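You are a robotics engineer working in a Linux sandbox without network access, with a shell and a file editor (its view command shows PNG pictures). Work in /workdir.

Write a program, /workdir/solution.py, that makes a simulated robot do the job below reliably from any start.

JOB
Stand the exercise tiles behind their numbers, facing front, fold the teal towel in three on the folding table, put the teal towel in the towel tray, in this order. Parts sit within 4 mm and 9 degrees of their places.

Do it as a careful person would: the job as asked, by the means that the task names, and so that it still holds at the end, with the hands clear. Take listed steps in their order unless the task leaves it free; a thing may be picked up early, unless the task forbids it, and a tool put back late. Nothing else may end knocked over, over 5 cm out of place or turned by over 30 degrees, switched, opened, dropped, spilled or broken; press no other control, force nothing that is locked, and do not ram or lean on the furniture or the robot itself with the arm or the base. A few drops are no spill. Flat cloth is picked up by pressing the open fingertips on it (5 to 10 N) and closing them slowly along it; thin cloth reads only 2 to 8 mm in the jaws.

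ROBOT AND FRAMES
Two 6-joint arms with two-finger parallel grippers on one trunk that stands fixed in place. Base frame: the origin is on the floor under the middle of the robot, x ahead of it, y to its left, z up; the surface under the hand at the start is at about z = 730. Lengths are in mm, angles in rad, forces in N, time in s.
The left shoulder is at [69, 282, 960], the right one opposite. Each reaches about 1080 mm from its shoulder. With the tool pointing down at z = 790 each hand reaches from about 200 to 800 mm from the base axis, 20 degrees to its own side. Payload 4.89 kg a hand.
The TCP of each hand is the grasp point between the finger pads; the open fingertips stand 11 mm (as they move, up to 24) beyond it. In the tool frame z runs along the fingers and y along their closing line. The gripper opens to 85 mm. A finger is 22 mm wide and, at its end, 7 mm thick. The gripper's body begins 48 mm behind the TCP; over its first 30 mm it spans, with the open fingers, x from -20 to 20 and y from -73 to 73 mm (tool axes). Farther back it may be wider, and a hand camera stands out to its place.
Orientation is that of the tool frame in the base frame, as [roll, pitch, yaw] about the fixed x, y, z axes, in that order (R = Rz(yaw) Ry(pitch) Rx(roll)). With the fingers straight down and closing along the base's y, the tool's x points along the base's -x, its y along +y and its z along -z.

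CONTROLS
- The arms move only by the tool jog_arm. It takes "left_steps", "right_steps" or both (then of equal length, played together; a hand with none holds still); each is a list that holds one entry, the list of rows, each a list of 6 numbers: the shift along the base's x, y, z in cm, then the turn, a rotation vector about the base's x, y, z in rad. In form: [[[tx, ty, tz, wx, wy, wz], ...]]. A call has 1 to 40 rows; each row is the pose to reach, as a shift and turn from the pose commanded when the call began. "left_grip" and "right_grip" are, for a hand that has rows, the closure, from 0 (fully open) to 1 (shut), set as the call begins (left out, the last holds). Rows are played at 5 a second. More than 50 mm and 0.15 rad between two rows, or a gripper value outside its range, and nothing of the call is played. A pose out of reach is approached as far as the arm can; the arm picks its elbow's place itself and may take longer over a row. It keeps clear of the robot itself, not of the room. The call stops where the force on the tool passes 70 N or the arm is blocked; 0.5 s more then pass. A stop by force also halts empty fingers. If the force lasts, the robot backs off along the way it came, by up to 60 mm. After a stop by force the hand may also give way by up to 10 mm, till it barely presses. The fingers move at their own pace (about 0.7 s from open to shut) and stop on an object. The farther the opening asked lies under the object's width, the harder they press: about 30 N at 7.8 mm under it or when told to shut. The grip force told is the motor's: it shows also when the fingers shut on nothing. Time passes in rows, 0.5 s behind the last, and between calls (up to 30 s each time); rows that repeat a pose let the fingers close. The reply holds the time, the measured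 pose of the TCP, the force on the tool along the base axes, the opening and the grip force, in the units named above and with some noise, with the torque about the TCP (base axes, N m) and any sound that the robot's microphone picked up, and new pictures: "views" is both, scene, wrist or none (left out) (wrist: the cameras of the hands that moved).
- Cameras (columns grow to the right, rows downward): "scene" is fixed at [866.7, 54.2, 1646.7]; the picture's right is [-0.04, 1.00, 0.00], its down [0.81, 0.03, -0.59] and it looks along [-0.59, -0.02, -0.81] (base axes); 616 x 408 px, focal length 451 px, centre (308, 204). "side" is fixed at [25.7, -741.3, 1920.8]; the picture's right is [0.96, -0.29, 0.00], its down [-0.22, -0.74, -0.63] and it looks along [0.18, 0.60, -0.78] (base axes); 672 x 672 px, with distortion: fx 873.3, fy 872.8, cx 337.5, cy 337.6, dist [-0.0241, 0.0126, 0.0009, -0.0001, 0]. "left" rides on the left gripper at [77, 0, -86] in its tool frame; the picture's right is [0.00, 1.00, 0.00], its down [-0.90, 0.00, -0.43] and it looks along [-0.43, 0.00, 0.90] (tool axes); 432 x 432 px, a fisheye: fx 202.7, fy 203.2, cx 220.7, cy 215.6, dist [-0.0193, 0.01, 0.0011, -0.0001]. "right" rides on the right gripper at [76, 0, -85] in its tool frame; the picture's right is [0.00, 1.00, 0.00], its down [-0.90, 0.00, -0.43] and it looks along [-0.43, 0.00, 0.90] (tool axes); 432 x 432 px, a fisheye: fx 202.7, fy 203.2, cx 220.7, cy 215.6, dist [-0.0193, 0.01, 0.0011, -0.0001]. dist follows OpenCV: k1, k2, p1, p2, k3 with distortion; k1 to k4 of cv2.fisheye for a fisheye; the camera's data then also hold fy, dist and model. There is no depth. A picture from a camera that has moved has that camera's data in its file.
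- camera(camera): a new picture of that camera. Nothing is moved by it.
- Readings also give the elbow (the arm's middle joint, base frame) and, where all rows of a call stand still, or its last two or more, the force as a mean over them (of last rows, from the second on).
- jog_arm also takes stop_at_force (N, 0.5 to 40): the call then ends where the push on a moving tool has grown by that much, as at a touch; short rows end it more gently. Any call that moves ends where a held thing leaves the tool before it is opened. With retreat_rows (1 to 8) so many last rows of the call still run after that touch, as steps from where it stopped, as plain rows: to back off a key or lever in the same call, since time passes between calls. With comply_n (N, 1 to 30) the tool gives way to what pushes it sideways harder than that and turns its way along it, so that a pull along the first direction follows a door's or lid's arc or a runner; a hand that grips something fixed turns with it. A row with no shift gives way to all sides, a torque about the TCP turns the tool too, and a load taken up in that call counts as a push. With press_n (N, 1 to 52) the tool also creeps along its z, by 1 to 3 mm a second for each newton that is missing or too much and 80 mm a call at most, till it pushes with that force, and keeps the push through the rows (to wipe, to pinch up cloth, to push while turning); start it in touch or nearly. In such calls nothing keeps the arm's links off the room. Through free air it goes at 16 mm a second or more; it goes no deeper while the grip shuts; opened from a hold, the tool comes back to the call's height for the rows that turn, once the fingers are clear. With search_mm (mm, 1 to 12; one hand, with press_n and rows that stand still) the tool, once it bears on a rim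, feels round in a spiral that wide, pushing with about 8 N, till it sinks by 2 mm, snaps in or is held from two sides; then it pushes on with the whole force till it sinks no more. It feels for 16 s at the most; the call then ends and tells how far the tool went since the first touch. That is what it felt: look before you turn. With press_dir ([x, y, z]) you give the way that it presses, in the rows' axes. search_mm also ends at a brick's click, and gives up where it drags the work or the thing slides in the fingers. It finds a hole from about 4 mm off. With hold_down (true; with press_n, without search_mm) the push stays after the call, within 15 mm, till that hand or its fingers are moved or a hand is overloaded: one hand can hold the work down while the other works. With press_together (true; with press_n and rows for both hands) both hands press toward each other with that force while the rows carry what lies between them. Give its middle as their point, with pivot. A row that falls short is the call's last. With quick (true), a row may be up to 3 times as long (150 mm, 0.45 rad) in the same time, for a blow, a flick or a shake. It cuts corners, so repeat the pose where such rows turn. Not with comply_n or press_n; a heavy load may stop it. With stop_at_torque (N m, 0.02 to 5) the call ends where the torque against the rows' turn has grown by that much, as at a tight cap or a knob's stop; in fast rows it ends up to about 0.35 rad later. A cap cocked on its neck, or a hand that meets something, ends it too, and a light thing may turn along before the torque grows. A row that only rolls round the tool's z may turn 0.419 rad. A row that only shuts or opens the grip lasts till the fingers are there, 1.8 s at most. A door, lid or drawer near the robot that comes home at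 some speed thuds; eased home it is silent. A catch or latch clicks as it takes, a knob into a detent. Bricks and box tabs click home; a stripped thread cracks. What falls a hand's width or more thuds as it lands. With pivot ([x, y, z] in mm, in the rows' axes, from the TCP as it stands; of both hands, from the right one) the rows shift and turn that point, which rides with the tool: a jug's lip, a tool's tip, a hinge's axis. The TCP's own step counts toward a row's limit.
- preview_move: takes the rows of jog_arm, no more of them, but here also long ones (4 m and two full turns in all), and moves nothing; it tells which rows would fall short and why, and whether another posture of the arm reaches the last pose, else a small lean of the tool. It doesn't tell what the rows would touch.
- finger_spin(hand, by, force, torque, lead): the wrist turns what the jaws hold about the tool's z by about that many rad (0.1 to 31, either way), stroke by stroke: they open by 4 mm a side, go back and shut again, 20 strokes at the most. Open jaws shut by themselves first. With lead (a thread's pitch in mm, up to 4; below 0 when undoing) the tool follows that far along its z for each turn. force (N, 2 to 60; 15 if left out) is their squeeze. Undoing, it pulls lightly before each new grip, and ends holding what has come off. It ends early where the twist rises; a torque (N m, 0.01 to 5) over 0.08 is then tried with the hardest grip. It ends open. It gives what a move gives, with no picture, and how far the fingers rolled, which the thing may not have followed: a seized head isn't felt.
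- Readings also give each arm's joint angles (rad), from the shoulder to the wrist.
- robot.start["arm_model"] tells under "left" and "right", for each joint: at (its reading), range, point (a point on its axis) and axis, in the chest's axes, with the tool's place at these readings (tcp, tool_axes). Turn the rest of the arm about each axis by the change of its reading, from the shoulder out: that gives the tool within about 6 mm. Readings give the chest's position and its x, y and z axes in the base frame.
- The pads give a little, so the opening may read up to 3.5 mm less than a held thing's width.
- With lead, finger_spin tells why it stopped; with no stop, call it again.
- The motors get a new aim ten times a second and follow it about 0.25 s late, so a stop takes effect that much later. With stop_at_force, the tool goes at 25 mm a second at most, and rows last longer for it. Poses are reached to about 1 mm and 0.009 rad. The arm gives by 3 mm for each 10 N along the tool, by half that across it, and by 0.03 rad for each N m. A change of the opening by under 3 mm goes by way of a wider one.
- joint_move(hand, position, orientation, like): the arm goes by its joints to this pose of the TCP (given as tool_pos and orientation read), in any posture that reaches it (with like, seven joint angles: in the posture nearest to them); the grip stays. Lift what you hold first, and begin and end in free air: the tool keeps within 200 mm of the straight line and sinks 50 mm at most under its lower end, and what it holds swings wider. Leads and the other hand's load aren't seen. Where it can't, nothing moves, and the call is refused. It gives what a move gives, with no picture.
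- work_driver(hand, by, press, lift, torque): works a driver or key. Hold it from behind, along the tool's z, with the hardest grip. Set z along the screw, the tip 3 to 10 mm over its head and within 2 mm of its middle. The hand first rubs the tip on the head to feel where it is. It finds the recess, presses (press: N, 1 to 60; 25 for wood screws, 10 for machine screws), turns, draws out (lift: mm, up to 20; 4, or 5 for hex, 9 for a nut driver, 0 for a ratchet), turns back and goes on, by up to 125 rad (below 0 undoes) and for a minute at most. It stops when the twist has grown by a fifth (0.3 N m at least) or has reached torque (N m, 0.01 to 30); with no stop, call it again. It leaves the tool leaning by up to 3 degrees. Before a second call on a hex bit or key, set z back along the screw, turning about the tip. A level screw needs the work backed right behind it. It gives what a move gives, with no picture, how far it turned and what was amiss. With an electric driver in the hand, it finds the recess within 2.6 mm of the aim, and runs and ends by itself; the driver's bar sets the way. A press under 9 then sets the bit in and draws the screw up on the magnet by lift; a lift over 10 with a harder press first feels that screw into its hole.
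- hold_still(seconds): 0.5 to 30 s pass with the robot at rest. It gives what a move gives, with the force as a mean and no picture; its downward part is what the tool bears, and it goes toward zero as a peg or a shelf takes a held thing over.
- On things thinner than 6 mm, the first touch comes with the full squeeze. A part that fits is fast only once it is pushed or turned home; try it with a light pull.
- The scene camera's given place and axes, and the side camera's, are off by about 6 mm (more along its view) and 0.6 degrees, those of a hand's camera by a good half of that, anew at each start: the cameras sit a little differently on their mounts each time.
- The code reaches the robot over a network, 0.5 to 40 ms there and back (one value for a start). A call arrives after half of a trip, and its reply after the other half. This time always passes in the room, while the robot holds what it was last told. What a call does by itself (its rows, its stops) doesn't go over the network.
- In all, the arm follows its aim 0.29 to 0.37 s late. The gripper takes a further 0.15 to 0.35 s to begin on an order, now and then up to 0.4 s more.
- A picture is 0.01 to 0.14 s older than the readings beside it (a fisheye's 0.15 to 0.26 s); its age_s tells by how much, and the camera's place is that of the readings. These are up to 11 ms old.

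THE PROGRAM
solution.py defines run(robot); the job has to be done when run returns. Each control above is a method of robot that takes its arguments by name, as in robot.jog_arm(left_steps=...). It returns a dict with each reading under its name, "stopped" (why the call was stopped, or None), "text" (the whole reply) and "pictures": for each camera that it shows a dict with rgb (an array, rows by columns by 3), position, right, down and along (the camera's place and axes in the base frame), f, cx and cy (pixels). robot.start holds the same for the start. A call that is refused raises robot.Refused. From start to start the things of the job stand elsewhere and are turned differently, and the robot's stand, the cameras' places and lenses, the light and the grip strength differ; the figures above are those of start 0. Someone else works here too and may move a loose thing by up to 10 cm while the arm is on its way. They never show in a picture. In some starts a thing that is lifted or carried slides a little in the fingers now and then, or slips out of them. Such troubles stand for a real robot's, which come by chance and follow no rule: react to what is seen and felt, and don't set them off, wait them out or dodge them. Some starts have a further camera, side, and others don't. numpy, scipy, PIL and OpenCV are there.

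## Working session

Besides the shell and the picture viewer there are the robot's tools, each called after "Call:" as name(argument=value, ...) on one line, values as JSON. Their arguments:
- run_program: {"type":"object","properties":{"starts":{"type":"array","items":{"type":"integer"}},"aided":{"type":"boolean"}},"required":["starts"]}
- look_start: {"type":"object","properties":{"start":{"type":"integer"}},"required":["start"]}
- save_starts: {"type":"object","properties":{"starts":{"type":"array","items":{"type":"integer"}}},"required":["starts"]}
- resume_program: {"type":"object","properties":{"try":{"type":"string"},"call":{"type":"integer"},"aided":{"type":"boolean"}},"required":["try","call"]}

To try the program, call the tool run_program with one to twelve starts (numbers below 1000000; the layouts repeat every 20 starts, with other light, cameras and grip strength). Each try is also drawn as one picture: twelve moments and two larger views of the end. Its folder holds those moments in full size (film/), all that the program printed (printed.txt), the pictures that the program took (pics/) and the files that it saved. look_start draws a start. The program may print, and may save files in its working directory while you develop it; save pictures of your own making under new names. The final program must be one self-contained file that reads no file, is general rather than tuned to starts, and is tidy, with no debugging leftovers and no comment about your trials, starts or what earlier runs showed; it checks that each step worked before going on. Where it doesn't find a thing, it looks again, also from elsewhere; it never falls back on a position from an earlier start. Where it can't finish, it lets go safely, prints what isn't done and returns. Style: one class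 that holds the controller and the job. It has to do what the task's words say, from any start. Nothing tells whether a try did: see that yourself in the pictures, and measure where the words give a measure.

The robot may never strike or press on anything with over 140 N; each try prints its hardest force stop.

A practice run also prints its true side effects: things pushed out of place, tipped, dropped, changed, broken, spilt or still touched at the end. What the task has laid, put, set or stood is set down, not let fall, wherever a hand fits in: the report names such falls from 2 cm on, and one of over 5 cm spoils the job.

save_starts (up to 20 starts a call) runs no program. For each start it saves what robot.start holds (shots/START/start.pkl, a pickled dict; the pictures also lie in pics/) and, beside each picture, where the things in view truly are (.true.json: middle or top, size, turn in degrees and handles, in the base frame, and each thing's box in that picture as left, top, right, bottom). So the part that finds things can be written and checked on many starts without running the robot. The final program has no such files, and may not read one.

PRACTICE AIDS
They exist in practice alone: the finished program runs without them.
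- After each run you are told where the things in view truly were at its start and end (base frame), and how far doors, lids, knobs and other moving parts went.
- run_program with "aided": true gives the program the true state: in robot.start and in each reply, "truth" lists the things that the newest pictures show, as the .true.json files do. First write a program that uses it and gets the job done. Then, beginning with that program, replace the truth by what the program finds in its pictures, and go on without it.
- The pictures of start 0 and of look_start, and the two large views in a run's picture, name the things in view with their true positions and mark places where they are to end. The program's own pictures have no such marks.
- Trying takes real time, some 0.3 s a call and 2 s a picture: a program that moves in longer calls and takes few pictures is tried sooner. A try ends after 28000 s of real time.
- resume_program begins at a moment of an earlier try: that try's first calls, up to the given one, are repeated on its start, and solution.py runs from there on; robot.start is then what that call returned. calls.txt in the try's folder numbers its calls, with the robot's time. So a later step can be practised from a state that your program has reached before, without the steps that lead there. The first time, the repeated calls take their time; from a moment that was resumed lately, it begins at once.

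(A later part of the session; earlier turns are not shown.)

View /tmp/endA.png

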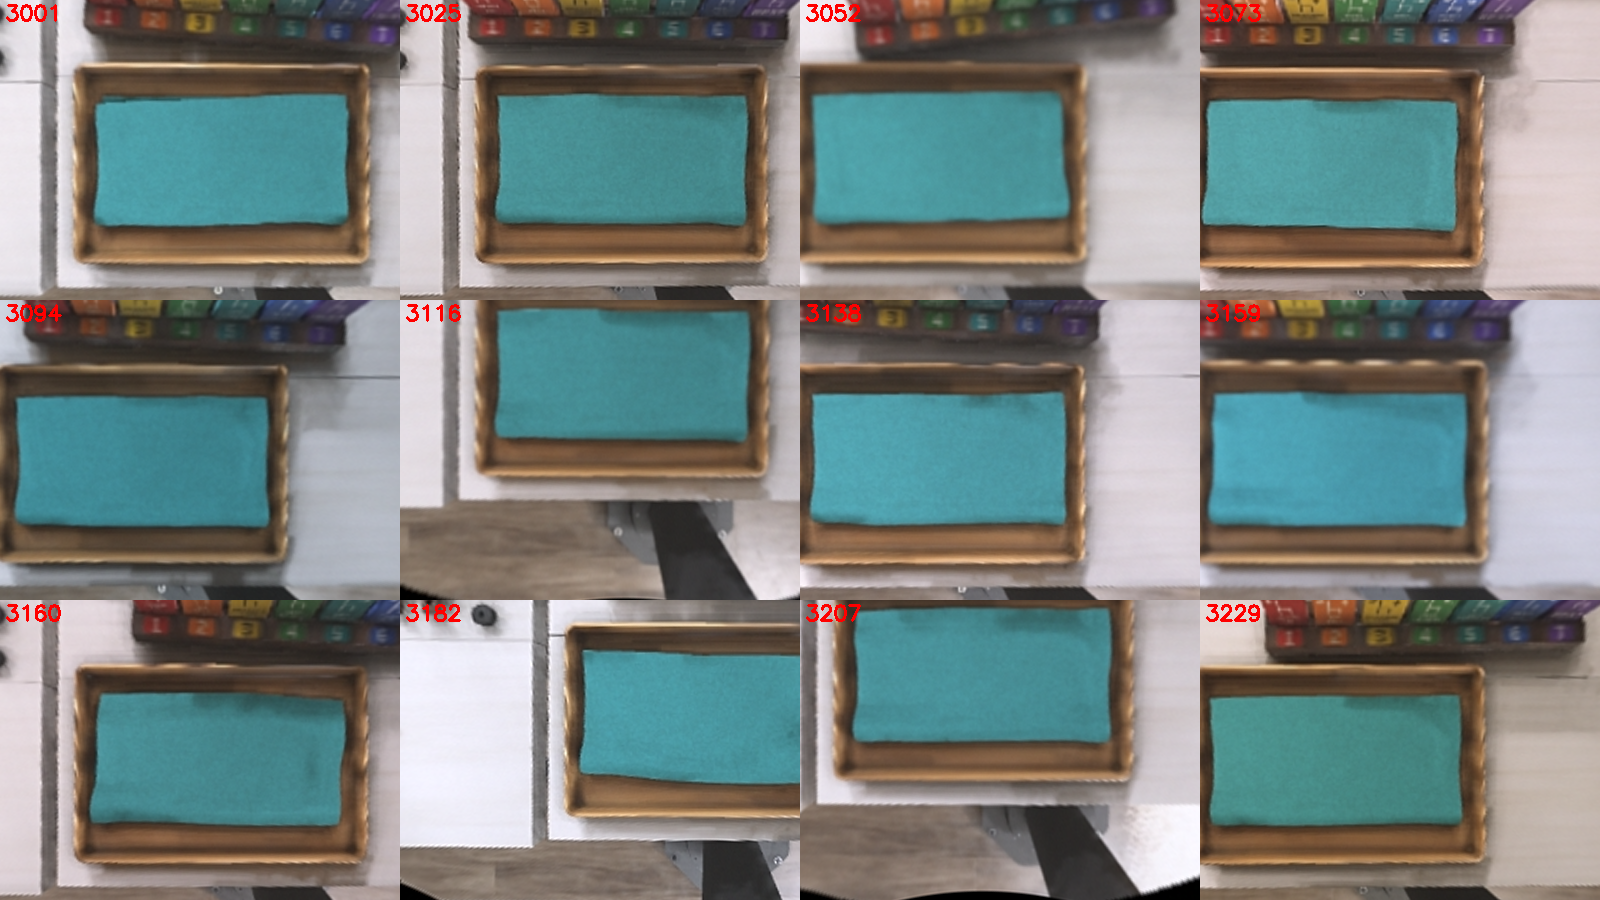

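View /tmp/endB.png

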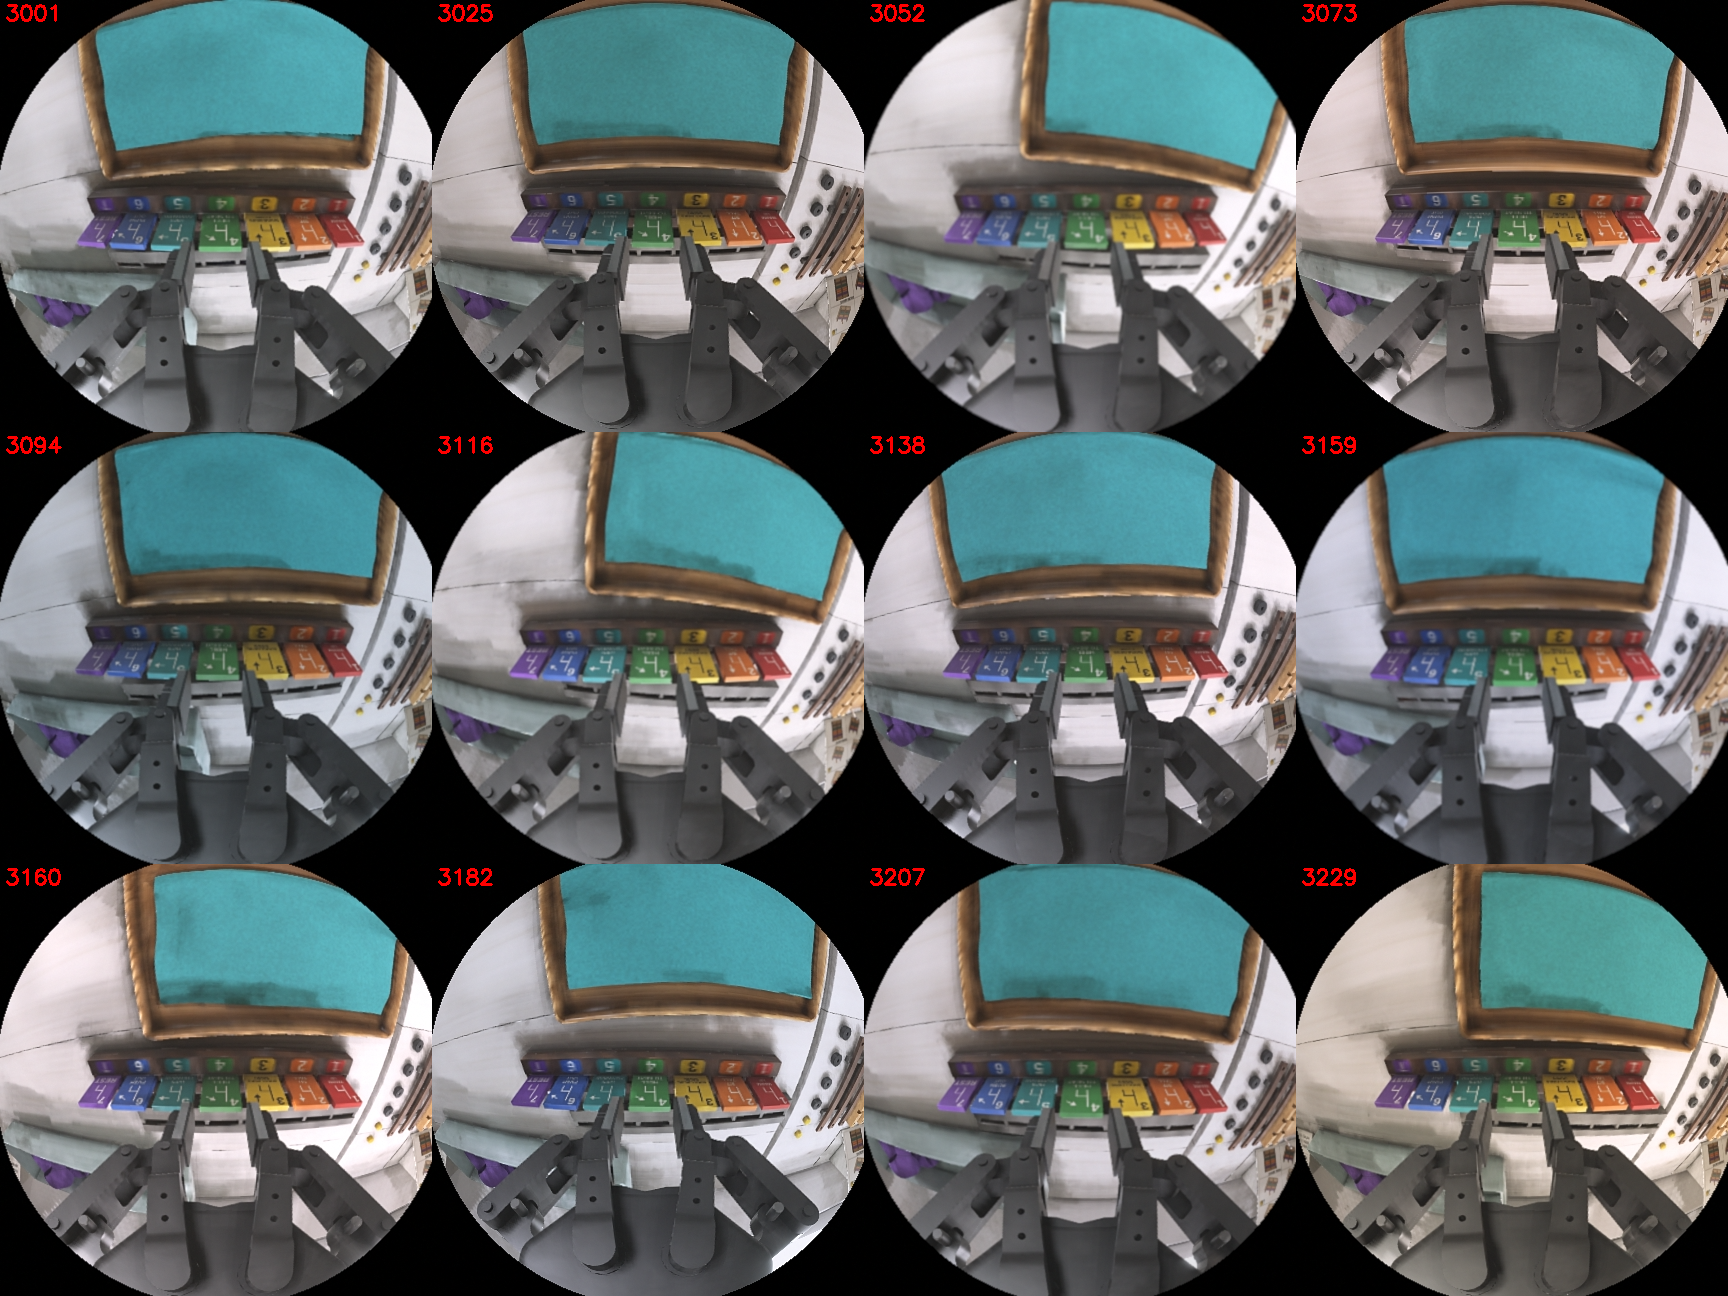

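```bash
cd /workdir && cmp solution.py keep/final_052.py && echo same && ls -d */052* 052* 2>/dev/null; ls; 
```

```text
same
runs/052_start3001
runs/052_start3025
runs/052_start3052
runs/052_start3073
runs/052_start3094
runs/052_start3116
runs/052_start3138
runs/052_start3159
runs/052_start3160
runs/052_start3182
runs/052_start3207
runs/052_start3229
__pycache__
build.sh
crop.py
devlib.py
e1.py
e10.py
e11.py
e2.py
e3.py
e4.py
e5.py
e6.py
e7.py
e8.py
e9.py
ed.py
empty.py
endview.py
inhand.py
inj.py
keep
last.sh
layouts.py
lg.sh
mk.sh
mont.py
off.py
pics
plans.py
runs
shots
solution.py
src
start0
summ.py
t1.py
t10.py
t11.py
t12.py
t13.py
t14.py
t15.py
t16.py
t17.py
t18.py
t19.py
t2.py
t20.py
t21.py
t22.py
t23.py
t24.py
t25.py
t26.py
t27.py
t28.py
t29.py
t3.py
t30.py
t31.py
t32.py
t33.py
t34.py
t35.py
t36.py
t4.py
t40.py
t41.py
t42.py
t43.py
t44.py
t45.py
t46.py
t5.py
t6.py
t7.py
t8.py
t9.py
tl.py
tm.py
vis.py
x1.py
x10.py
x11.py
x12.py
x13.py
x14.py
x2.py
x3.py
x4.py
x5.py
x6.py
x7.py
x8.py
x9.py
xlib.py
```

```bash
cd /workdir && for d in $(find . -maxdepth 2 -type d -name '052*' | sort); do echo "== $d: $(wc -l < $d/calls.txt) calls"; cat $d/printed.txt | head -20; done
```

```text
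== ./runs/052_start3001: 262 calls
The job is done.
== ./runs/052_start3025: 244 calls
The job is done.
== ./runs/052_start3052: 274 calls
The job is done.
== ./runs/052_start3073: 245 calls
The job is done.
== ./runs/052_start3094: 239 calls
The job is done.
== ./runs/052_start3116: 243 calls
The job is done.
== ./runs/052_start3138: 251 calls
The job is done.
== ./runs/052_start3159: 245 calls
The job is done.
== ./runs/052_start3160: 243 calls
The job is done.
== ./runs/052_start3182: 246 calls
The job is done.
== ./runs/052_start3207: 250 calls
The job is done.
== ./runs/052_start3229: 245 calls
The job is done.
```

```bash
cd /workdir && ls runs/052_start3052 runs/052_start3052/film; cut -c1-170 runs/052_start3052/calls.txt | head -220
```

```text
runs/052_start3052:
calls.txt
film
film.png
pics
printed.txt
solution.py

runs/052_start3052/film:
00_0s.png
01_24s.png
02_48s.png
03_73s.png
04_97s.png
05_124s.png
06_168s.png
07_211s.png
08_266s.png
09_338s.png
10_423s.png
11_516s.png
1 3.3 s jog_arm
2 5.9 s jog_arm
3 5.9 s camera
4 9.6 s jog_arm
5 9.6 s camera
6 13.8 s jog_arm
7 13.8 s camera
8 15.5 s jog_arm
9 15.5 s camera
10 19.3 s jog_arm
11 19.3 s camera
12 22.7 s jog_arm
13 22.7 s camera
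14 24.3 s jog_arm
15 24.4 s camera
16 27.4 s jog_arm
17 28.6 s jog_arm
18 30.9 s jog_arm
19 32.1 s jog_arm
20 35.9 s jog_arm
21 35.9 s camera
22 37.8 s jog_arm
23 39.4 s jog_arm
24 40.6 s jog_arm
25 41.9 s jog_arm
26 43.3 s jog_arm
27 44.7 s jog_arm
28 46.1 s jog_arm
29 47.5 s jog_arm
30 48.9 s jog_arm
31 50.9 s jog_arm
32 52.1 s jog_arm
33 54.7 s jog_arm
34 54.8 s camera
35 56.4 s jog_arm
36 56.4 s camera
37 59.2 s jog_arm
38 60.5 s jog_arm
39 62.7 s jog_arm
40 63.9 s jog_arm
41 67.9 s jog_arm
42 67.9 s camera
43 69.8 s jog_arm
44 71.8 s jog_arm
45 73.0 s jog_arm
46 74.5 s jog_arm
47 75.9 s jog_arm
48 77.3 s jog_arm
49 78.8 s jog_arm
50 80.7 s jog_arm
51 81.7 s jog_arm
52 84.3 s jog_arm
53 84.3 s camera
54 86.1 s jog_arm
55 86.2 s camera
56 89.0 s jog_arm
57 90.2 s jog_arm
58 92.4 s jog_arm
59 93.7 s jog_arm
60 97.1 s jog_arm
61 97.1 s camera
62 99.0 s jog_arm
63 101.0 s jog_arm
64 102.2 s jog_arm
65 103.7 s jog_arm
66 105.1 s jog_arm
67 106.5 s jog_arm
68 107.9 s jog_arm
69 109.3 s jog_arm
70 110.7 s jog_arm
71 112.5 s jog_arm
72 113.6 s jog_arm
73 115.6 s jog_arm
74 115.6 s camera
75 117.4 s jog_arm
76 117.4 s camera
77 120.2 s jog_arm
78 121.6 s jog_arm
79 123.8 s jog_arm
80 125.1 s jog_arm
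81 127.9 s jog_arm
82 127.9 s camera
83 129.7 s jog_arm
84 131.0 s jog_arm
85 132.3 s jog_arm
86 133.5 s jog_arm
87 134.7 s jog_arm
88 136.1 s jog_arm
89 137.6 s jog_arm
90 139.0 s jog_arm
91 140.5 s jog_arm
92 142.3 s jog_arm
93 143.4 s jog_arm
94 146.2 s jog_arm
95 146.2 s camera
96 147.8 s jog_arm
97 147.8 s camera
98 150.7 s jog_arm
99 151.9 s jog_arm
100 154.1 s jog_arm
101 155.3 s jog_arm
102 159.2 s jog_arm
103 159.2 s camera
104 161.0 s jog_arm
105 162.4 s jog_arm
106 163.6 s jog_arm
107 165.0 s jog_arm
108 166.4 s jog_arm
109 167.8 s jog_arm
110 169.3 s jog_arm
111 170.7 s jog_arm
112 172.1 s jog_arm
113 173.9 s jog_arm
114 174.9 s jog_arm
115 177.5 s jog_arm
116 177.5 s camera
117 179.1 s jog_arm
118 179.1 s camera
119 182.1 s jog_arm
120 183.3 s jog_arm
121 185.6 s jog_arm
122 186.8 s jog_arm
123 190.2 s jog_arm
124 190.2 s camera
125 191.9 s jog_arm
126 193.7 s jog_arm
127 194.9 s jog_arm
128 196.3 s jog_arm
129 197.7 s jog_arm
130 199.2 s jog_arm
131 200.6 s jog_arm
132 202.0 s jog_arm
133 203.6 s jog_arm
134 205.6 s jog_arm
135 206.6 s jog_arm
136 209.4 s jog_arm
137 209.5 s camera
138 211.3 s jog_arm
139 211.3 s camera
140 214.3 s jog_arm
141 215.5 s jog_arm
142 217.7 s jog_arm
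143 219.0 s jog_arm
144 223.2 s jog_arm
145 223.2 s camera
146 225.0 s jog_arm
147 227.1 s jog_arm
148 228.4 s jog_arm
149 229.8 s jog_arm
150 231.2 s jog_arm
151 232.6 s jog_arm
152 234.3 s jog_arm
153 236.1 s jog_arm
154 237.1 s jog_arm
155 240.9 s jog_arm
156 241.0 s camera
157 242.9 s jog_arm
158 243.0 s camera
159 245.9 s jog_arm
160 245.9 s camera
161 248.5 s jog_arm
162 248.5 s camera
163 252.1 s jog_arm
164 252.1 s camera
165 254.3 s jog_arm
166 254.3 s camera
167 254.7 s preview_move
168 254.7 s preview_move
169 259.9 s jog_arm
170 261.9 s jog_arm
171 261.9 s camera
172 265.6 s jog_arm
173 268.3 s jog_arm
174 270.1 s jog_arm
175 276.1 s jog_arm
176 277.8 s jog_arm
177 283.0 s jog_arm
178 286.3 s jog_arm
179 294.9 s jog_arm
180 297.4 s jog_arm
181 299.2 s jog_arm
182 301.2 s jog_arm
183 304.8 s jog_arm
184 308.9 s jog_arm
185 308.9 s camera
186 311.0 s jog_arm
187 311.0 s camera
188 311.4 s preview_move
189 311.4 s preview_move
190 314.8 s jog_arm
191 316.8 s jog_arm
192 316.8 s camera
193 320.6 s jog_arm
194 323.2 s jog_arm
195 325.7 s jog_arm
196 331.7 s jog_arm
197 333.3 s jog_arm
198 337.6 s jog_arm
199 339.8 s jog_arm
200 348.4 s jog_arm
201 350.5 s jog_arm
202 352.5 s jog_arm
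203 354.5 s jog_arm
204 358.1 s jog_arm
205 362.2 s jog_arm
206 362.2 s camera
207 364.4 s jog_arm
208 364.4 s camera
209 364.8 s preview_move
210 364.8 s preview_move
211 368.0 s jog_arm
212 369.8 s jog_arm
213 369.9 s camera
214 373.6 s jog_arm
215 376.3 s jog_arm
216 378.7 s jog_arm
217 384.7 s jog_arm
218 386.4 s jog_arm
219 390.4 s jog_arm
220 392.6 s jog_arm
```

```bash
cd /workdir && wc -l solution.py && grep -n "    def \|^class \|^def " solution.py
```

```text
1416 solution.py
60:class Job:
81:    def __init__(self, robot):
95:    def place(self, hand):
98:    def axes(self, hand):
101:    def force(self, hand):
104:    def opening(self, hand):
107:    def holds(self, hand):
112:    def unit(vector):
117:    def across(ahead):
121:    def turn(axis, degrees):
125:    def down(cls, camera_side):
131:    def bearing(vector):
135:    def reach(hand, place):
139:    def heading(cls, hand, place, axes):
147:    def lean(cls, hand, place, axes, about=None):
160:    def rows(poses, base):
170:    def jog(self, steps, opening=None, **options):
180:    def interpolate(self, paths, step):
200:    def travel(self, paths, step=40.0, rest=2, exact=True, **options):
220:    def move(self, hand, place, axes=None, **options):
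223:    def settle(self, hand, place, axes, within=0.6):
231:    def fly(self, hand, place, axes, clear, **options):
239:    def park(self, hand):
243:    def stay(self, hands, rows=3, **options):
246:    def touch(self, hand, place, axes=None, force=4.0, step=5.0, **options):
250:    def reaches(self, paths):
258:    def look(self, hand):
262:    def look_from(self, hand, eye, axes, clear=CLEAR):
273:    def develop(self, name, picture):
288:    def camera_pose(self, view, mount=None):
294:    def fisheye(view, angle):
297:    def project(self, view, points, mount=None):
305:    def rays(self, view, pixels):
314:    def on_level(self, view, pixels, z):
320:    def sample(image, pixels):
324:    def near_hue(view, hue, spread):
327:    def colour(self, view, number):
333:    def without_wood(self, view):
338:    def patches(self, view, number, z):
353:    def edges(self, view, image, points, outward, reach, faint):
373:    def shifted(pose, change):
377:    def fit(self, views, outline, pose, slack, calibrate=None, reaches=(6, 3, 2), faint=0.06):
402:            def misses(x):
410:            def cost(x):
422:    def level_axes(along):
428:    def label_outline(numbers):
435:    def spot_stand(self, view):
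457:    def tile_outline(number, sunk=0.0):
461:        def outline(eye):
482:    def print_on(self, view, pose):
491:    def spot_tile(self, view, number):
510:    def spot_loose(self, views, number, near):
542:    def way_round(self, views, number, pose, expected):
549:        def likelihood(axes):
563:    def lookouts(self, near=None):
571:    def find_stand(self, calibrate=False):
594:    def label(self, number):
597:    def slot(self, number):
602:    def in_place(self, number, pose):
608:    def find_tile(self, number):
628:    def find_loose(self, number):
648:    def in_tool(self, hand, pose):
651:    def from_tool(self, hand, pose):
654:    def pick_tile(self, number, pose, view):
677:    def let_go(self, hand, opening):
682:    def over(goal, held, height=SLOT_DEPTH + 16):
687:    def carry_tile(self, goal, held):
697:    def held_tile(self, view, number, held):
714:    def foot(pose):
717:    def feel_into_slot(self, goal, held):
724:        def gap():
743:    def set_tile(self, number, held):
770:    def spare_place(self):
775:    def row_end(self):
779:    def set_aside(self, hand, number, axes, held):
785:    def grip_across(self, pose, goal):
790:        def strain(tool):
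797:    def shift_tile(self, hand, number, pose, tool, offset, goal):
813:    def turn_up(self, number, pose, offset):
840:    def faces_back(self, pose):
847:    def straighten(self, number):
857:    def stray_tiles(self, mend=True):
884:    def stand_tile(self, number):
907:    def stand_tiles(self):
926:    def chart(self, view, image, z):
933:    def outlines(self, chart, least):
942:    def area(outline):
946:    def box(cls, outline):
954:    def corners(outline):
982:    def hem(corner, other):
990:    def teal(self, view, z=CLOTH_Z):
993:    def spot_towel(self, views, z):
1003:    def still_there(self, view, outline, place):
1011:    def flap(self, view, outline):
1021:    def spot_tray(self, view):
1037:    def spot_front(self, view):
1049:    def look_down(self, spot):
1052:    def find_tray(self):
1068:    def find_towel(self, near, z):
1086:    def bed(self):
1091:    def corner_pairs(self, outline, near=None):
1093:        def rating(pair):
1105:    def bite(self, corner, edge):
1113:    def bites(self, pair):
1118:    def past_rim(self, points):
1123:    def has_room(self, place, inward):
1133:    def grip_for(self, hand, bite, goal, spin=0.0):
1135:        def strain(axes):
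1144:    def pinch(self, bites, grips, outline, layers=1, onward=None):
1179:    def carry(self, grips, stations, span, **options):
1187:    def release(self, hands=HANDS, opening=34):
1194:    def hang(self, bites, spot, outline):
1222:    def lay_out(self, outline, neat):
1245:    def draw_out(self, hand):
1258:    def fetch(self, outline):
1274:    def fold_over(self, outline):
1297:    def put_in_tray(self, outline):
1324:    def has_shape(self, outline, length, slack):
1330:    def stage_seen(self, aim, outline, view, slack):
1339:    def stow_towel(self):
1376:    def let_down(self):
1387:    def empty_hands(self):
1396:    def run(self):
1415:def run(robot):
```

```bash
cd /workdir && sed -n 1140,1416p solution.py
```

```text
            return max(abs(roll), abs(last_roll)) + abs(reached - heading - spin) + 30 * facing_other

        return min((self.down(side * np.cross(UP, [*bite[1], 0])) for side in (-1, 1)), key=strain)

    def pinch(self, bites, grips, outline, layers=1, onward=None):
        """Press the fingertips on the cloth and close them along it, if the towel still has this outline.

        On several layers the hands tip their outer fingers down to the table, and the inner
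        ones stay in place. Poses that the hands are to go on to have to be in reach as well.
        """
        jaws, tip, shift = (JAWS, 0, 0) if layers == 1 else (STACK_JAWS, -8, STACK_JAWS / 5)
        paths = {}
        for hand, (place, inward) in bites.items():
            middle, inward = np.array([*place, TABLE_Z + TIP]), np.r_[inward, 0]
            axes = self.lean(hand, middle, self.turn(np.cross(UP, inward), tip) @ grips[hand], inward)
            paths[hand] = [(middle + UP * height, axes) for height in (190, 70, 10)]
        if not (all(self.has_room(*bite) for bite in bites.values()) and self.reaches(paths)
                and (onward is None or self.reaches({hand: paths[hand] + onward[hand] for hand in bites}))):
            raise self.Unreachable("the towel lies out of the hands' reach")
        self.misses += [place for place, _ in bites.values()]
        self.travel({hand: path[:1] for hand, path in paths.items()}, rest=0, opening=jaws, exact=False)
        self.travel({hand: path[1:2] for hand, path in paths.items()}, rest=3, exact=False)
        if any(np.linalg.norm(self.place(hand) - path[1][0]) > 10 for hand, path in paths.items()):
            raise self.Missed("the hands do not get to the towel")
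        if "left" in bites and not self.still_there(self.look("left"), outline, bites["left"][0]):
            raise self.Missed("the towel has moved")
        self.travel({hand: path[2:] for hand, path in paths.items()}, step=6, stop_at_force=10, exact=False)
        if any(self.place(hand)[2] > path[2][0][2] + 35 for hand, path in paths.items()):
            raise self.Missed("something is in the hands' way")
        press = dict(press_n=7, press_dir=[0, 0, -1])
        self.stay(bites, 10, **press)
        for opening in (jaws / 2, 0):
            self.travel({hand: [(self.place(hand) + np.r_[bites[hand][1], 0] * shift, None)] for hand in bites},
                        step=6, opening=opening, exact=False, **press)
        if not all(self.holds(hand) for hand in bites):
            self.misses[-len(bites):] = [place for hand, (place, _) in bites.items() if not self.holds(hand)]
            raise self.Missed("the fingers got no cloth")
        self.misses = []

    def carry(self, grips, stations, span, **options):
        """Take the middle between the hands through stations (x, y, z); span runs from the right hand to the left."""
        paths = {}
        for hand in grips:
            places = [np.array(station, float) + np.r_[span, 0] * SIDE[hand] / 2 for station in stations]
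            paths[hand] = [(place, self.lean(hand, place, grips[hand])) for place in places]
        return self.travel(paths, **{"step": 18, **options})

    def release(self, hands=HANDS, opening=34):
        """Open the hands, take them straight up, and make room for the left one to look."""
        self.stay(hands, 4, opening=opening)
        self.travel({hand: [(self.place(hand) * [1, 1, 0] + UP * max(self.place(hand)[2], 900), None)]
                     for hand in hands}, step=20, rest=0, exact=False)
        self.park("right")

    def hang(self, bites, spot, outline):
        """Lift the towel by two bites and draw them taut, the left one at a spot; the hands' axes and span.

        A long span is drawn out farther ahead, where the arms have room for it.
        """
        line, ahead = bites["left"][0] - bites["right"][0], np.array([180.0, 0, 0])
        twist, span = -self.bearing([line[1], -line[0]]), np.linalg.norm(line) - 4
        start = np.r_[bites["right"][0] + line / 2, TABLE_Z + TIP + 90]
        end = spot - [0, span / 2, 0] + ahead * (span > SHORT_SPAN)
        grips, hung, paths = {}, {}, {}
        for hand, bite in bites.items():
            spin, arm = twist + (90 - self.bearing(bite[1]) - twist) % 180 - 90, np.array([0, SIDE[hand] * span / 2, 0])
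            grips[hand], paths[hand] = self.grip_for(hand, bite, end + arm, spin), []
            for share in (0, 1 / 3, 2 / 3, 1):
                place = start + (end - start) * share + self.turn(UP, twist * (share - 1)) @ arm
                hung[hand] = self.turn(UP, spin * share) @ grips[hand]
                paths[hand].append((place, self.lean(hand, place, hung[hand])))
        self.pinch(bites, grips, outline, onward=paths)
        self.travel({hand: [(self.place(hand) + UP * 90, None)] for hand in HANDS}, step=20, rest=0, exact=False)
        self.travel({hand: path[1:] for hand, path in paths.items()}, step=25, exact=False)
        if span > SHORT_SPAN or not self.touch("right", spot - [0, SHORT_SPAN + 5, 0], force=3, step=3, exact=False):
            span = max(span, SHORT_SPAN)
            self.carry(hung, [spot + ahead - [0, span / 2, 0]], (0, span), step=25, exact=False)
            self.touch("right", spot + ahead - [0, max(LENGTH + 20, span), 0], force=3, step=3, exact=False)
        if not all(self.holds(hand) for hand in HANDS):
            raise self.Slipped("a hand has lost the towel")
        return hung, self.place("left")[1] - self.place("right")[1] - 4

    def lay_out(self, outline, neat):
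        """Lift the towel by two corners and lay it down open; the stage that this should bring it to.

        If they are the ends of a short edge, that third is folded back. A towel that was
        not neat before hangs askew, and gets more room.
        """
        x, y = self.bed() + ([0, 0] if neat else [8, -25])
        left, top = y + WIDTH / 2 - MARGIN, TIP + LENGTH - BITE + (30 if neat else 50)
        for pair in self.corner_pairs(outline, (x, y) if neat else None)[:6]:
            with contextlib.suppress(self.Unreachable):
                grips, span = self.hang(self.bites(pair), np.array([x - 75, left, TABLE_Z + top]), outline)
                break
        else:
            return self.fetch(outline)
        if span < SHORT_SPAN - 5:
            end, stage = (193, ONE_FOLD) if neat else (165, OPENED)
            path = [(-75, top)] * 6 + [(265, 270), (300, 170), (end + 55, 130), (end + 15, 80), (end, 40)]
        else:
            path, stage = [(250, 400), (250, 290), (120, 170), (15, 70), (-15, 40)], HEAP
        self.carry(grips, [(x + ahead, left - span / 2, TABLE_Z + up) for ahead, up in path], (0, span), exact=False)
        self.release()
        return stage

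    def draw_out(self, hand):
        """Lay down a towel that hangs from one hand, drawn out along the clear part of the table."""
        x, y = self.bed()
        self.park("left" if hand == "right" else "right")
        if hand == "right":
            end = max(y - 330, self.tray[0][1] - TRAY[1] / 2 - FREE_WIDTH + 70)
            path = [(x + 80, end + 480, 600), (x + 80, end + 480, 560), (x + 80, end, 40)]
        else:
            path = [(x + 190, y + 20, 560), (x + 190, y + 20, 440), (x - 40, y + 90, 40)]
        path.insert(0, (*self.place(hand)[:2], max(self.place(hand)[2] - TABLE_Z, 560)))
        self.carry({hand: self.down([-1, 0])}, np.add(path, UP * TABLE_Z), (0, 0), step=25, exact=False)
        self.release([hand])

    def fetch(self, outline):
        """Lift the towel with one hand, by a corner if it can, so that it falls open, and lay it down."""
        corners = sorted(self.corners(outline), key=lambda corner: corner["flaw"])
        bites = [self.bite(corner, edge) for corner in corners if corner["flaw"] < 6 for edge in (0, 1)]
        middle = outline.mean(0)
        bites += [(place, np.array([0.0, 1.0])) for place in [middle, *(middle + outline[::len(outline) // 8]) / 2]
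                  if cv2.pointPolygonTest(outline.astype(np.float32), place.tolist(), True) > JAWS / 2]
        for hand, other in (HANDS[::-1], HANDS):
            self.park(other)
            for bite in bites:
                with contextlib.suppress(self.Unreachable):
                    self.pinch({hand: bite}, {hand: self.grip_for(hand, bite, bite[0])}, outline)
                    self.draw_out(hand)
                    return HEAP
        raise self.Failed("the towel lies out of the hands' reach")

    def fold_over(self, outline):
        """Fold the near third over the other two."""
        middle, ahead, size = self.box(outline)
        pairs = self.corner_pairs(outline, middle - ahead * size[0] / 2)
        if not pairs:
            raise self.Unreachable("the towel shows no corners")
        bites = self.bites(pairs[0])
        grips = {hand: self.grip_for(hand, bites[hand], bites[hand][0] + ahead * 260) for hand in HANDS}
        self.pinch(bites, grips, outline)
        start = (self.place("left") + self.place("right"))[:2] / 2
        span = self.across(ahead) * (np.linalg.norm(self.place("left") - self.place("right")) - 2)
        end = middle + ahead * (size[0] / 2 - 38)
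        arc = [(0, 10), (0.03, 30), (0.15, 75), (0.35, 110), (0.55, 115), (0.8, 90), (0.95, 55), (1, 33)]
        stations = [(*start + (end - start) * share, TABLE_Z + TIP + height) for share, height in arc]
        try:
            self.carry(grips, stations, span, step=15, exact=False)
        except self.Slipped:
            reached = (self.place("left") + self.place("right"))[0] / 2
            self.carry(grips, [at for at in stations[:0:-1] if at[0] < reached] + stations[:1], span, exact=False)
            raise self.Missed("a corner slipped out of the fingers")
        self.release()
        return FOLDED

    def put_in_tray(self, outline):
        """Take the folded towel by its two ends, held taut, and set it down in the tray."""
        middle, ahead, size = self.box(outline)
        goal, across = self.tray[0] + self.tray[1] * 4, self.across(ahead)
        half = size[1] / 2 - STACK_BITE + STACK_JAWS / 2
        bites = {hand: (middle + across * SIDE[hand] * half, -across * SIDE[hand]) for hand in HANDS}
        grips = {hand: self.grip_for(hand, bites[hand], goal + across * SIDE[hand] * half) for hand in HANDS}
        self.pinch(bites, grips, outline, layers=3)
        span = np.linalg.norm(self.place("left") - self.place("right")) - 3
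        start = (self.place("left") + self.place("right"))[:2] / 2
        spin = self.turn(UP, self.bearing(self.tray[1]) - self.bearing(ahead))
        ends = {"left": ({hand: spin @ grips[hand] for hand in HANDS}, goal, self.across(self.tray[1]) * span),
                "right": (grips, start, across * span)}
        high, leader = TRAY_RIM + 95, "left"
        try:
            self.carry(grips, [(*start, high)], across * span, step=12, rest=0, exact=False)
            self.carry(ends["left"][0], [(goal[0], start[1], high), (*goal, high)], ends["left"][2], step=25)
        except self.Slipped:
            leader = "left" if self.holds("left") else "right"  # the loose end has to trail
            grips, goal, line = ends[leader]
            short = goal - self.unit(line) * SIDE[leader] * 100
            self.carry(grips, [(self.tray[0][0], self.place("left")[1] - span / 2, high), (*short, high)], line)
        grips, goal, line = ends[leader]
        self.carry(grips, [(*goal, TRAY_RIM + 45)], line, step=15, rest=3, exact=False)
        self.carry(grips, [(*goal, TRAY_FLOOR + TIP + 7)], line, step=5, stop_at_force=6, exact=False)
        self.release()

    def has_shape(self, outline, length, slack):
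        """Whether the outline is a rectangle of this length by the towel's width."""
        _, _, size = self.box(outline)
        return (abs(size[0] - length) < slack and abs(size[1] - WIDTH - 3) < slack + 2
                and self.area(outline) > (size[0] - slack - 2) * (size[1] - slack))

    def stage_seen(self, aim, outline, view, slack):
        """How far the towel has got: to the stage that the last move aimed at, or to an earlier one."""
        if aim == FOLDED:
            return FOLDED if self.has_shape(outline, LENGTH / 3 + 5, slack + 6) else HEAP
        if (aim == ONE_FOLD and self.has_shape(outline, LENGTH * 2 / 3 + 8, slack)
                and self.box(outline)[2][0] + self.flap(view, outline) > LENGTH + 5 - slack):
            return ONE_FOLD
        return OPENED if aim != HEAP and self.area(outline) > 0.52 * LENGTH * WIDTH else HEAP

    def stow_towel(self):
        """Fold the towel and put it in the tray, looking after each move at what it has brought about.

        A towel that gets no further, or lies unfolded on the tray, is shaken out from one hand.
        """
        self.find_tray()
        stage, effort, slack, expected = HEAP, 0, 8, self.bed() + [30, 100]
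        for _ in range(40):
            outline, view = self.find_towel(expected, STACK_Z if stage == FOLDED else CLOTH_Z)
            stage, expected = self.stage_seen(stage, outline, view, slack), self.bed() + [WIDTH / 2, 0]
            self.done.discard("fold")
            if stage == FOLDED:
                self.done.add("fold")
                self.find_tray()
                if np.all(self.past_rim(outline) < -3):
                    return
            roomy = stage != HEAP or self.area(outline) > 0.52 * LENGTH * WIDTH
            effort += 1 if roomy else 2
            try:
                if effort > 6 + 3 * stage + 2 * roomy or (stage != FOLDED and np.any(self.past_rim(outline) < -10)):
                    stage, effort = self.fetch(outline), 0
                elif stage == FOLDED:
                    self.put_in_tray(outline)
                    expected = self.tray[0]
                elif stage == ONE_FOLD:
                    stage = self.fold_over(outline)
                else:
                    stage, slack = self.lay_out(outline, neat=stage == OPENED), min(slack + 1.5 * stage, 20)
            except self.Unreachable:
                effort = np.inf
            except self.Missed:
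                self.release()
            except (self.Slipped, self.Blocked):
                self.let_down()
                stage = HEAP
        raise self.Failed("the towel does not come to lie as it should")

    def let_down(self):
        """Lay down what is left in the hands, from one of them."""
        for hand, other in (HANDS[::-1], HANDS):
            if self.holds(hand):
                self.stay([other], 4, opening=34)
                with contextlib.suppress(self.Slipped):
                    return self.draw_out(hand)
        return self.release()

    # ------------------------------------------------------------------ the whole job

    def empty_hands(self):
        """Set down whatever the hands hold, and open them."""
        holding = [hand for hand in HANDS if self.holds(hand)]
        if holding:
            drop = min(self.place(hand)[2] for hand in holding) - TABLE_Z - TIP - 10
            self.travel({hand: [(self.place(hand) - UP * drop, None)] for hand in holding},
                        step=5, stop_at_force=4, exact=False)
            self.release(holding, max(map(self.opening, holding)) + 28)

    def run(self):
        try:
            self.stand_tiles()
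            self.done.add("tiles")
            self.stow_towel()
            self.done.add("tray")
            if self.stray_tiles():
                self.done.discard("tiles")
                self.stand_tiles()
                self.done.add("tiles")
        except Exception as trouble:  # whatever went wrong, the hands still have to let go
            print(f"Stopped: {trouble}.")
        for step in (self.empty_hands, lambda: self.park("right"), lambda: self.park("left")):
            with contextlib.suppress(self.Failed, self.Slipped, self.robot.Refused):
                step()
        missing = [words for step, words in STEPS.items() if step not in self.done]
        print(f"Not done: {'; '.join(missing)}." if missing else "The job is done.")


def run(robot):
    Job(robot).run()
```

```bash
cd /workdir && for s in 3052 3001 3025; do echo == $s; awk '{print $1,$2,$4}' runs/052_start$s/calls.txt | grep -v jog_arm | tr '\n' ';'; echo; ls runs/052_start$s/pics | grep png | tr '\n' ' '; echo; done
```

```text
== 3052
3 5.9 camera;5 9.6 camera;7 13.8 camera;9 15.5 camera;11 19.3 camera;13 22.7 camera;15 24.4 camera;21 35.9 camera;34 54.8 camera;36 56.4 camera;42 67.9 camera;53 84.3 camera;55 86.2 camera;61 97.1 camera;74 115.6 camera;76 117.4 camera;82 127.9 camera;95 146.2 camera;97 147.8 camera;103 159.2 camera;116 177.5 camera;118 179.1 camera;124 190.2 camera;137 209.5 camera;139 211.3 camera;145 223.2 camera;156 241.0 camera;158 243.0 camera;160 245.9 camera;162 248.5 camera;164 252.1 camera;166 254.3 camera;167 254.7 preview_move;168 254.7 preview_move;171 261.9 camera;185 308.9 camera;187 311.0 camera;188 311.4 preview_move;189 311.4 preview_move;192 316.8 camera;206 362.2 camera;208 364.4 camera;209 364.8 preview_move;210 364.8 preview_move;213 369.9 camera;227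 415.0 camera;229 417.2 camera;230 417.6 preview_move;233 422.9 camera;243 454.9 camera;245 457.1 camera;247 461.6 camera;248 462.3 preview_move;251 467.1 camera;264 502.2 camera;266 504.3 camera;268 506.1 camera;270 509.3 camera;272 511.2 camera;
000_left.png 000_right.png 000_scene.png 000_side.png 004_left.png 006_left.png 009_left.png 011_left.png 014_left.png 016_left.png 019_left.png 027_left.png 043_left.png 045_left.png 053_left.png 067_left.png 069_left.png 077_left.png 093_left.png 095_left.png 102_left.png 117_left.png 120_left.png 127_left.png 142_left.png 144_left.png 151_left.png 165_left.png 168_left.png 175_left.png 187_left.png 189_left.png 191_left.png 193_left.png 196_left.png 198_left.png 203_left.png 220_left.png 222_left.png 228_left.png 244_left.png 246_left.png 251_left.png 267_left.png 269_left.png 274_left.png 285_left.png 287_left.png 289_left.png 293_left.png 308_left.png 310_left.png 312_left.png 314_left.png 316_left.png 
== 3001
3 4.6 camera;5 8.5 camera;7 12.7 camera;9 14.5 camera;11 18.3 camera;13 21.7 camera;15 23.6 camera;21 35.3 camera;32 52.4 camera;34 54.1 camera;40 66.3 camera;52 84.1 camera;54 85.8 camera;60 96.7 camera;72 114.1 camera;74 115.7 camera;80 126.6 camera;96 146.6 camera;108 163.6 camera;110 165.5 camera;116 176.6 camera;128 194.3 camera;130 195.9 camera;136 206.6 camera;146 222.3 camera;148 224.0 camera;154 235.4 camera;167 256.4 camera;169 258.4 camera;171 261.2 camera;173 264.7 camera;175 266.9 camera;176 267.3 preview_move;177 267.3 preview_move;180 274.8 camera;194 322.7 camera;196 324.9 camera;197 325.3 preview_move;198 325.3 preview_move;201 330.9 camera;215 373.1 camera;217 375.4 camera;218 375.7 preview_move;221 381.2 camera;231 414.1 camera;233 416.2 camera;235 420.2 camera;236 421.0 preview_move;239 425.5 camera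;252 459.7 camera;254 461.9 camera;256 463.8 camera;258 466.7 camera;260 468.7 camera;
000_left.png 000_right.png 000_scene.png 000_side.png 003_left.png 006_left.png 008_left.png 011_left.png 013_left.png 016_left.png 018_left.png 026_left.png 040_left.png 042_left.png 050_left.png 065_left.png 067_left.png 075_left.png 089_left.png 092_left.png 099_left.png 118_left.png 132_left.png 134_left.png 141_left.png 155_left.png 157_left.png 164_left.png 175_left.png 177_left.png 184_left.png 199_left.png 201_left.png 203_left.png 205_left.png 208_left.png 213_left.png 230_left.png 232_left.png 238_left.png 254_left.png 256_left.png 260_left.png 272_left.png 274_left.png 276_left.png 280_left.png 295_left.png 297_left.png 299_left.png 301_left.png 303_left.png 
== 3025
3 5.2 camera;5 9.1 camera;7 13.3 camera;9 15.1 camera;11 18.9 camera;13 21.8 camera;15 24.1 camera;21 35.7 camera;32 52.9 camera;34 54.6 camera;40 66.7 camera;51 83.1 camera;53 85.0 camera;59 95.8 camera;70 111.8 camera;72 113.5 camera;78 124.4 camera;90 142.6 camera;92 144.3 camera;98 155.3 camera;110 172.8 camera;112 174.6 camera;118 185.3 camera;129 201.8 camera;131 203.6 camera;137 215.2 camera;149 233.8 camera;151 235.8 camera;153 238.6 camera;155 241.8 camera;157 243.9 camera;158 244.3 preview_move;159 244.3 preview_move;162 251.9 camera;176 295.1 camera;178 297.2 camera;179 297.6 preview_move;180 297.6 preview_move;183 302.9 camera;197 347.7 camera;199 349.9 camera;200 350.2 preview_move;203 355.3 camera;213 384.5 camera;215 386.7 camera;217 390.8 camera;218 391.5 preview_move;221 395.8 camera;234 429.5 camera;236 431.6 camera;238 433.4 camera;240 436.4 camera;242 438.4 camera;
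000_left.png 000_right.png 000_scene.png 000_side.png 004_left.png 006_left.png 009_left.png 011_left.png 014_left.png 016_left.png 019_left.png 027_left.png 041_left.png 043_left.png 051_left.png 065_left.png 067_left.png 075_left.png 088_left.png 091_left.png 098_left.png 113_left.png 115_left.png 122_left.png 136_left.png 138_left.png 145_left.png 158_left.png 160_left.png 167_left.png 181_left.png 183_left.png 185_left.png 187_left.png 189_left.png 195_left.png 211_left.png 214_left.png 219_left.png 235_left.png 237_left.png 242_left.png 253_left.png 255_left.png 257_left.png 262_left.png 276_left.png 278_left.png 280_left.png 282_left.png 285_left.png 
```

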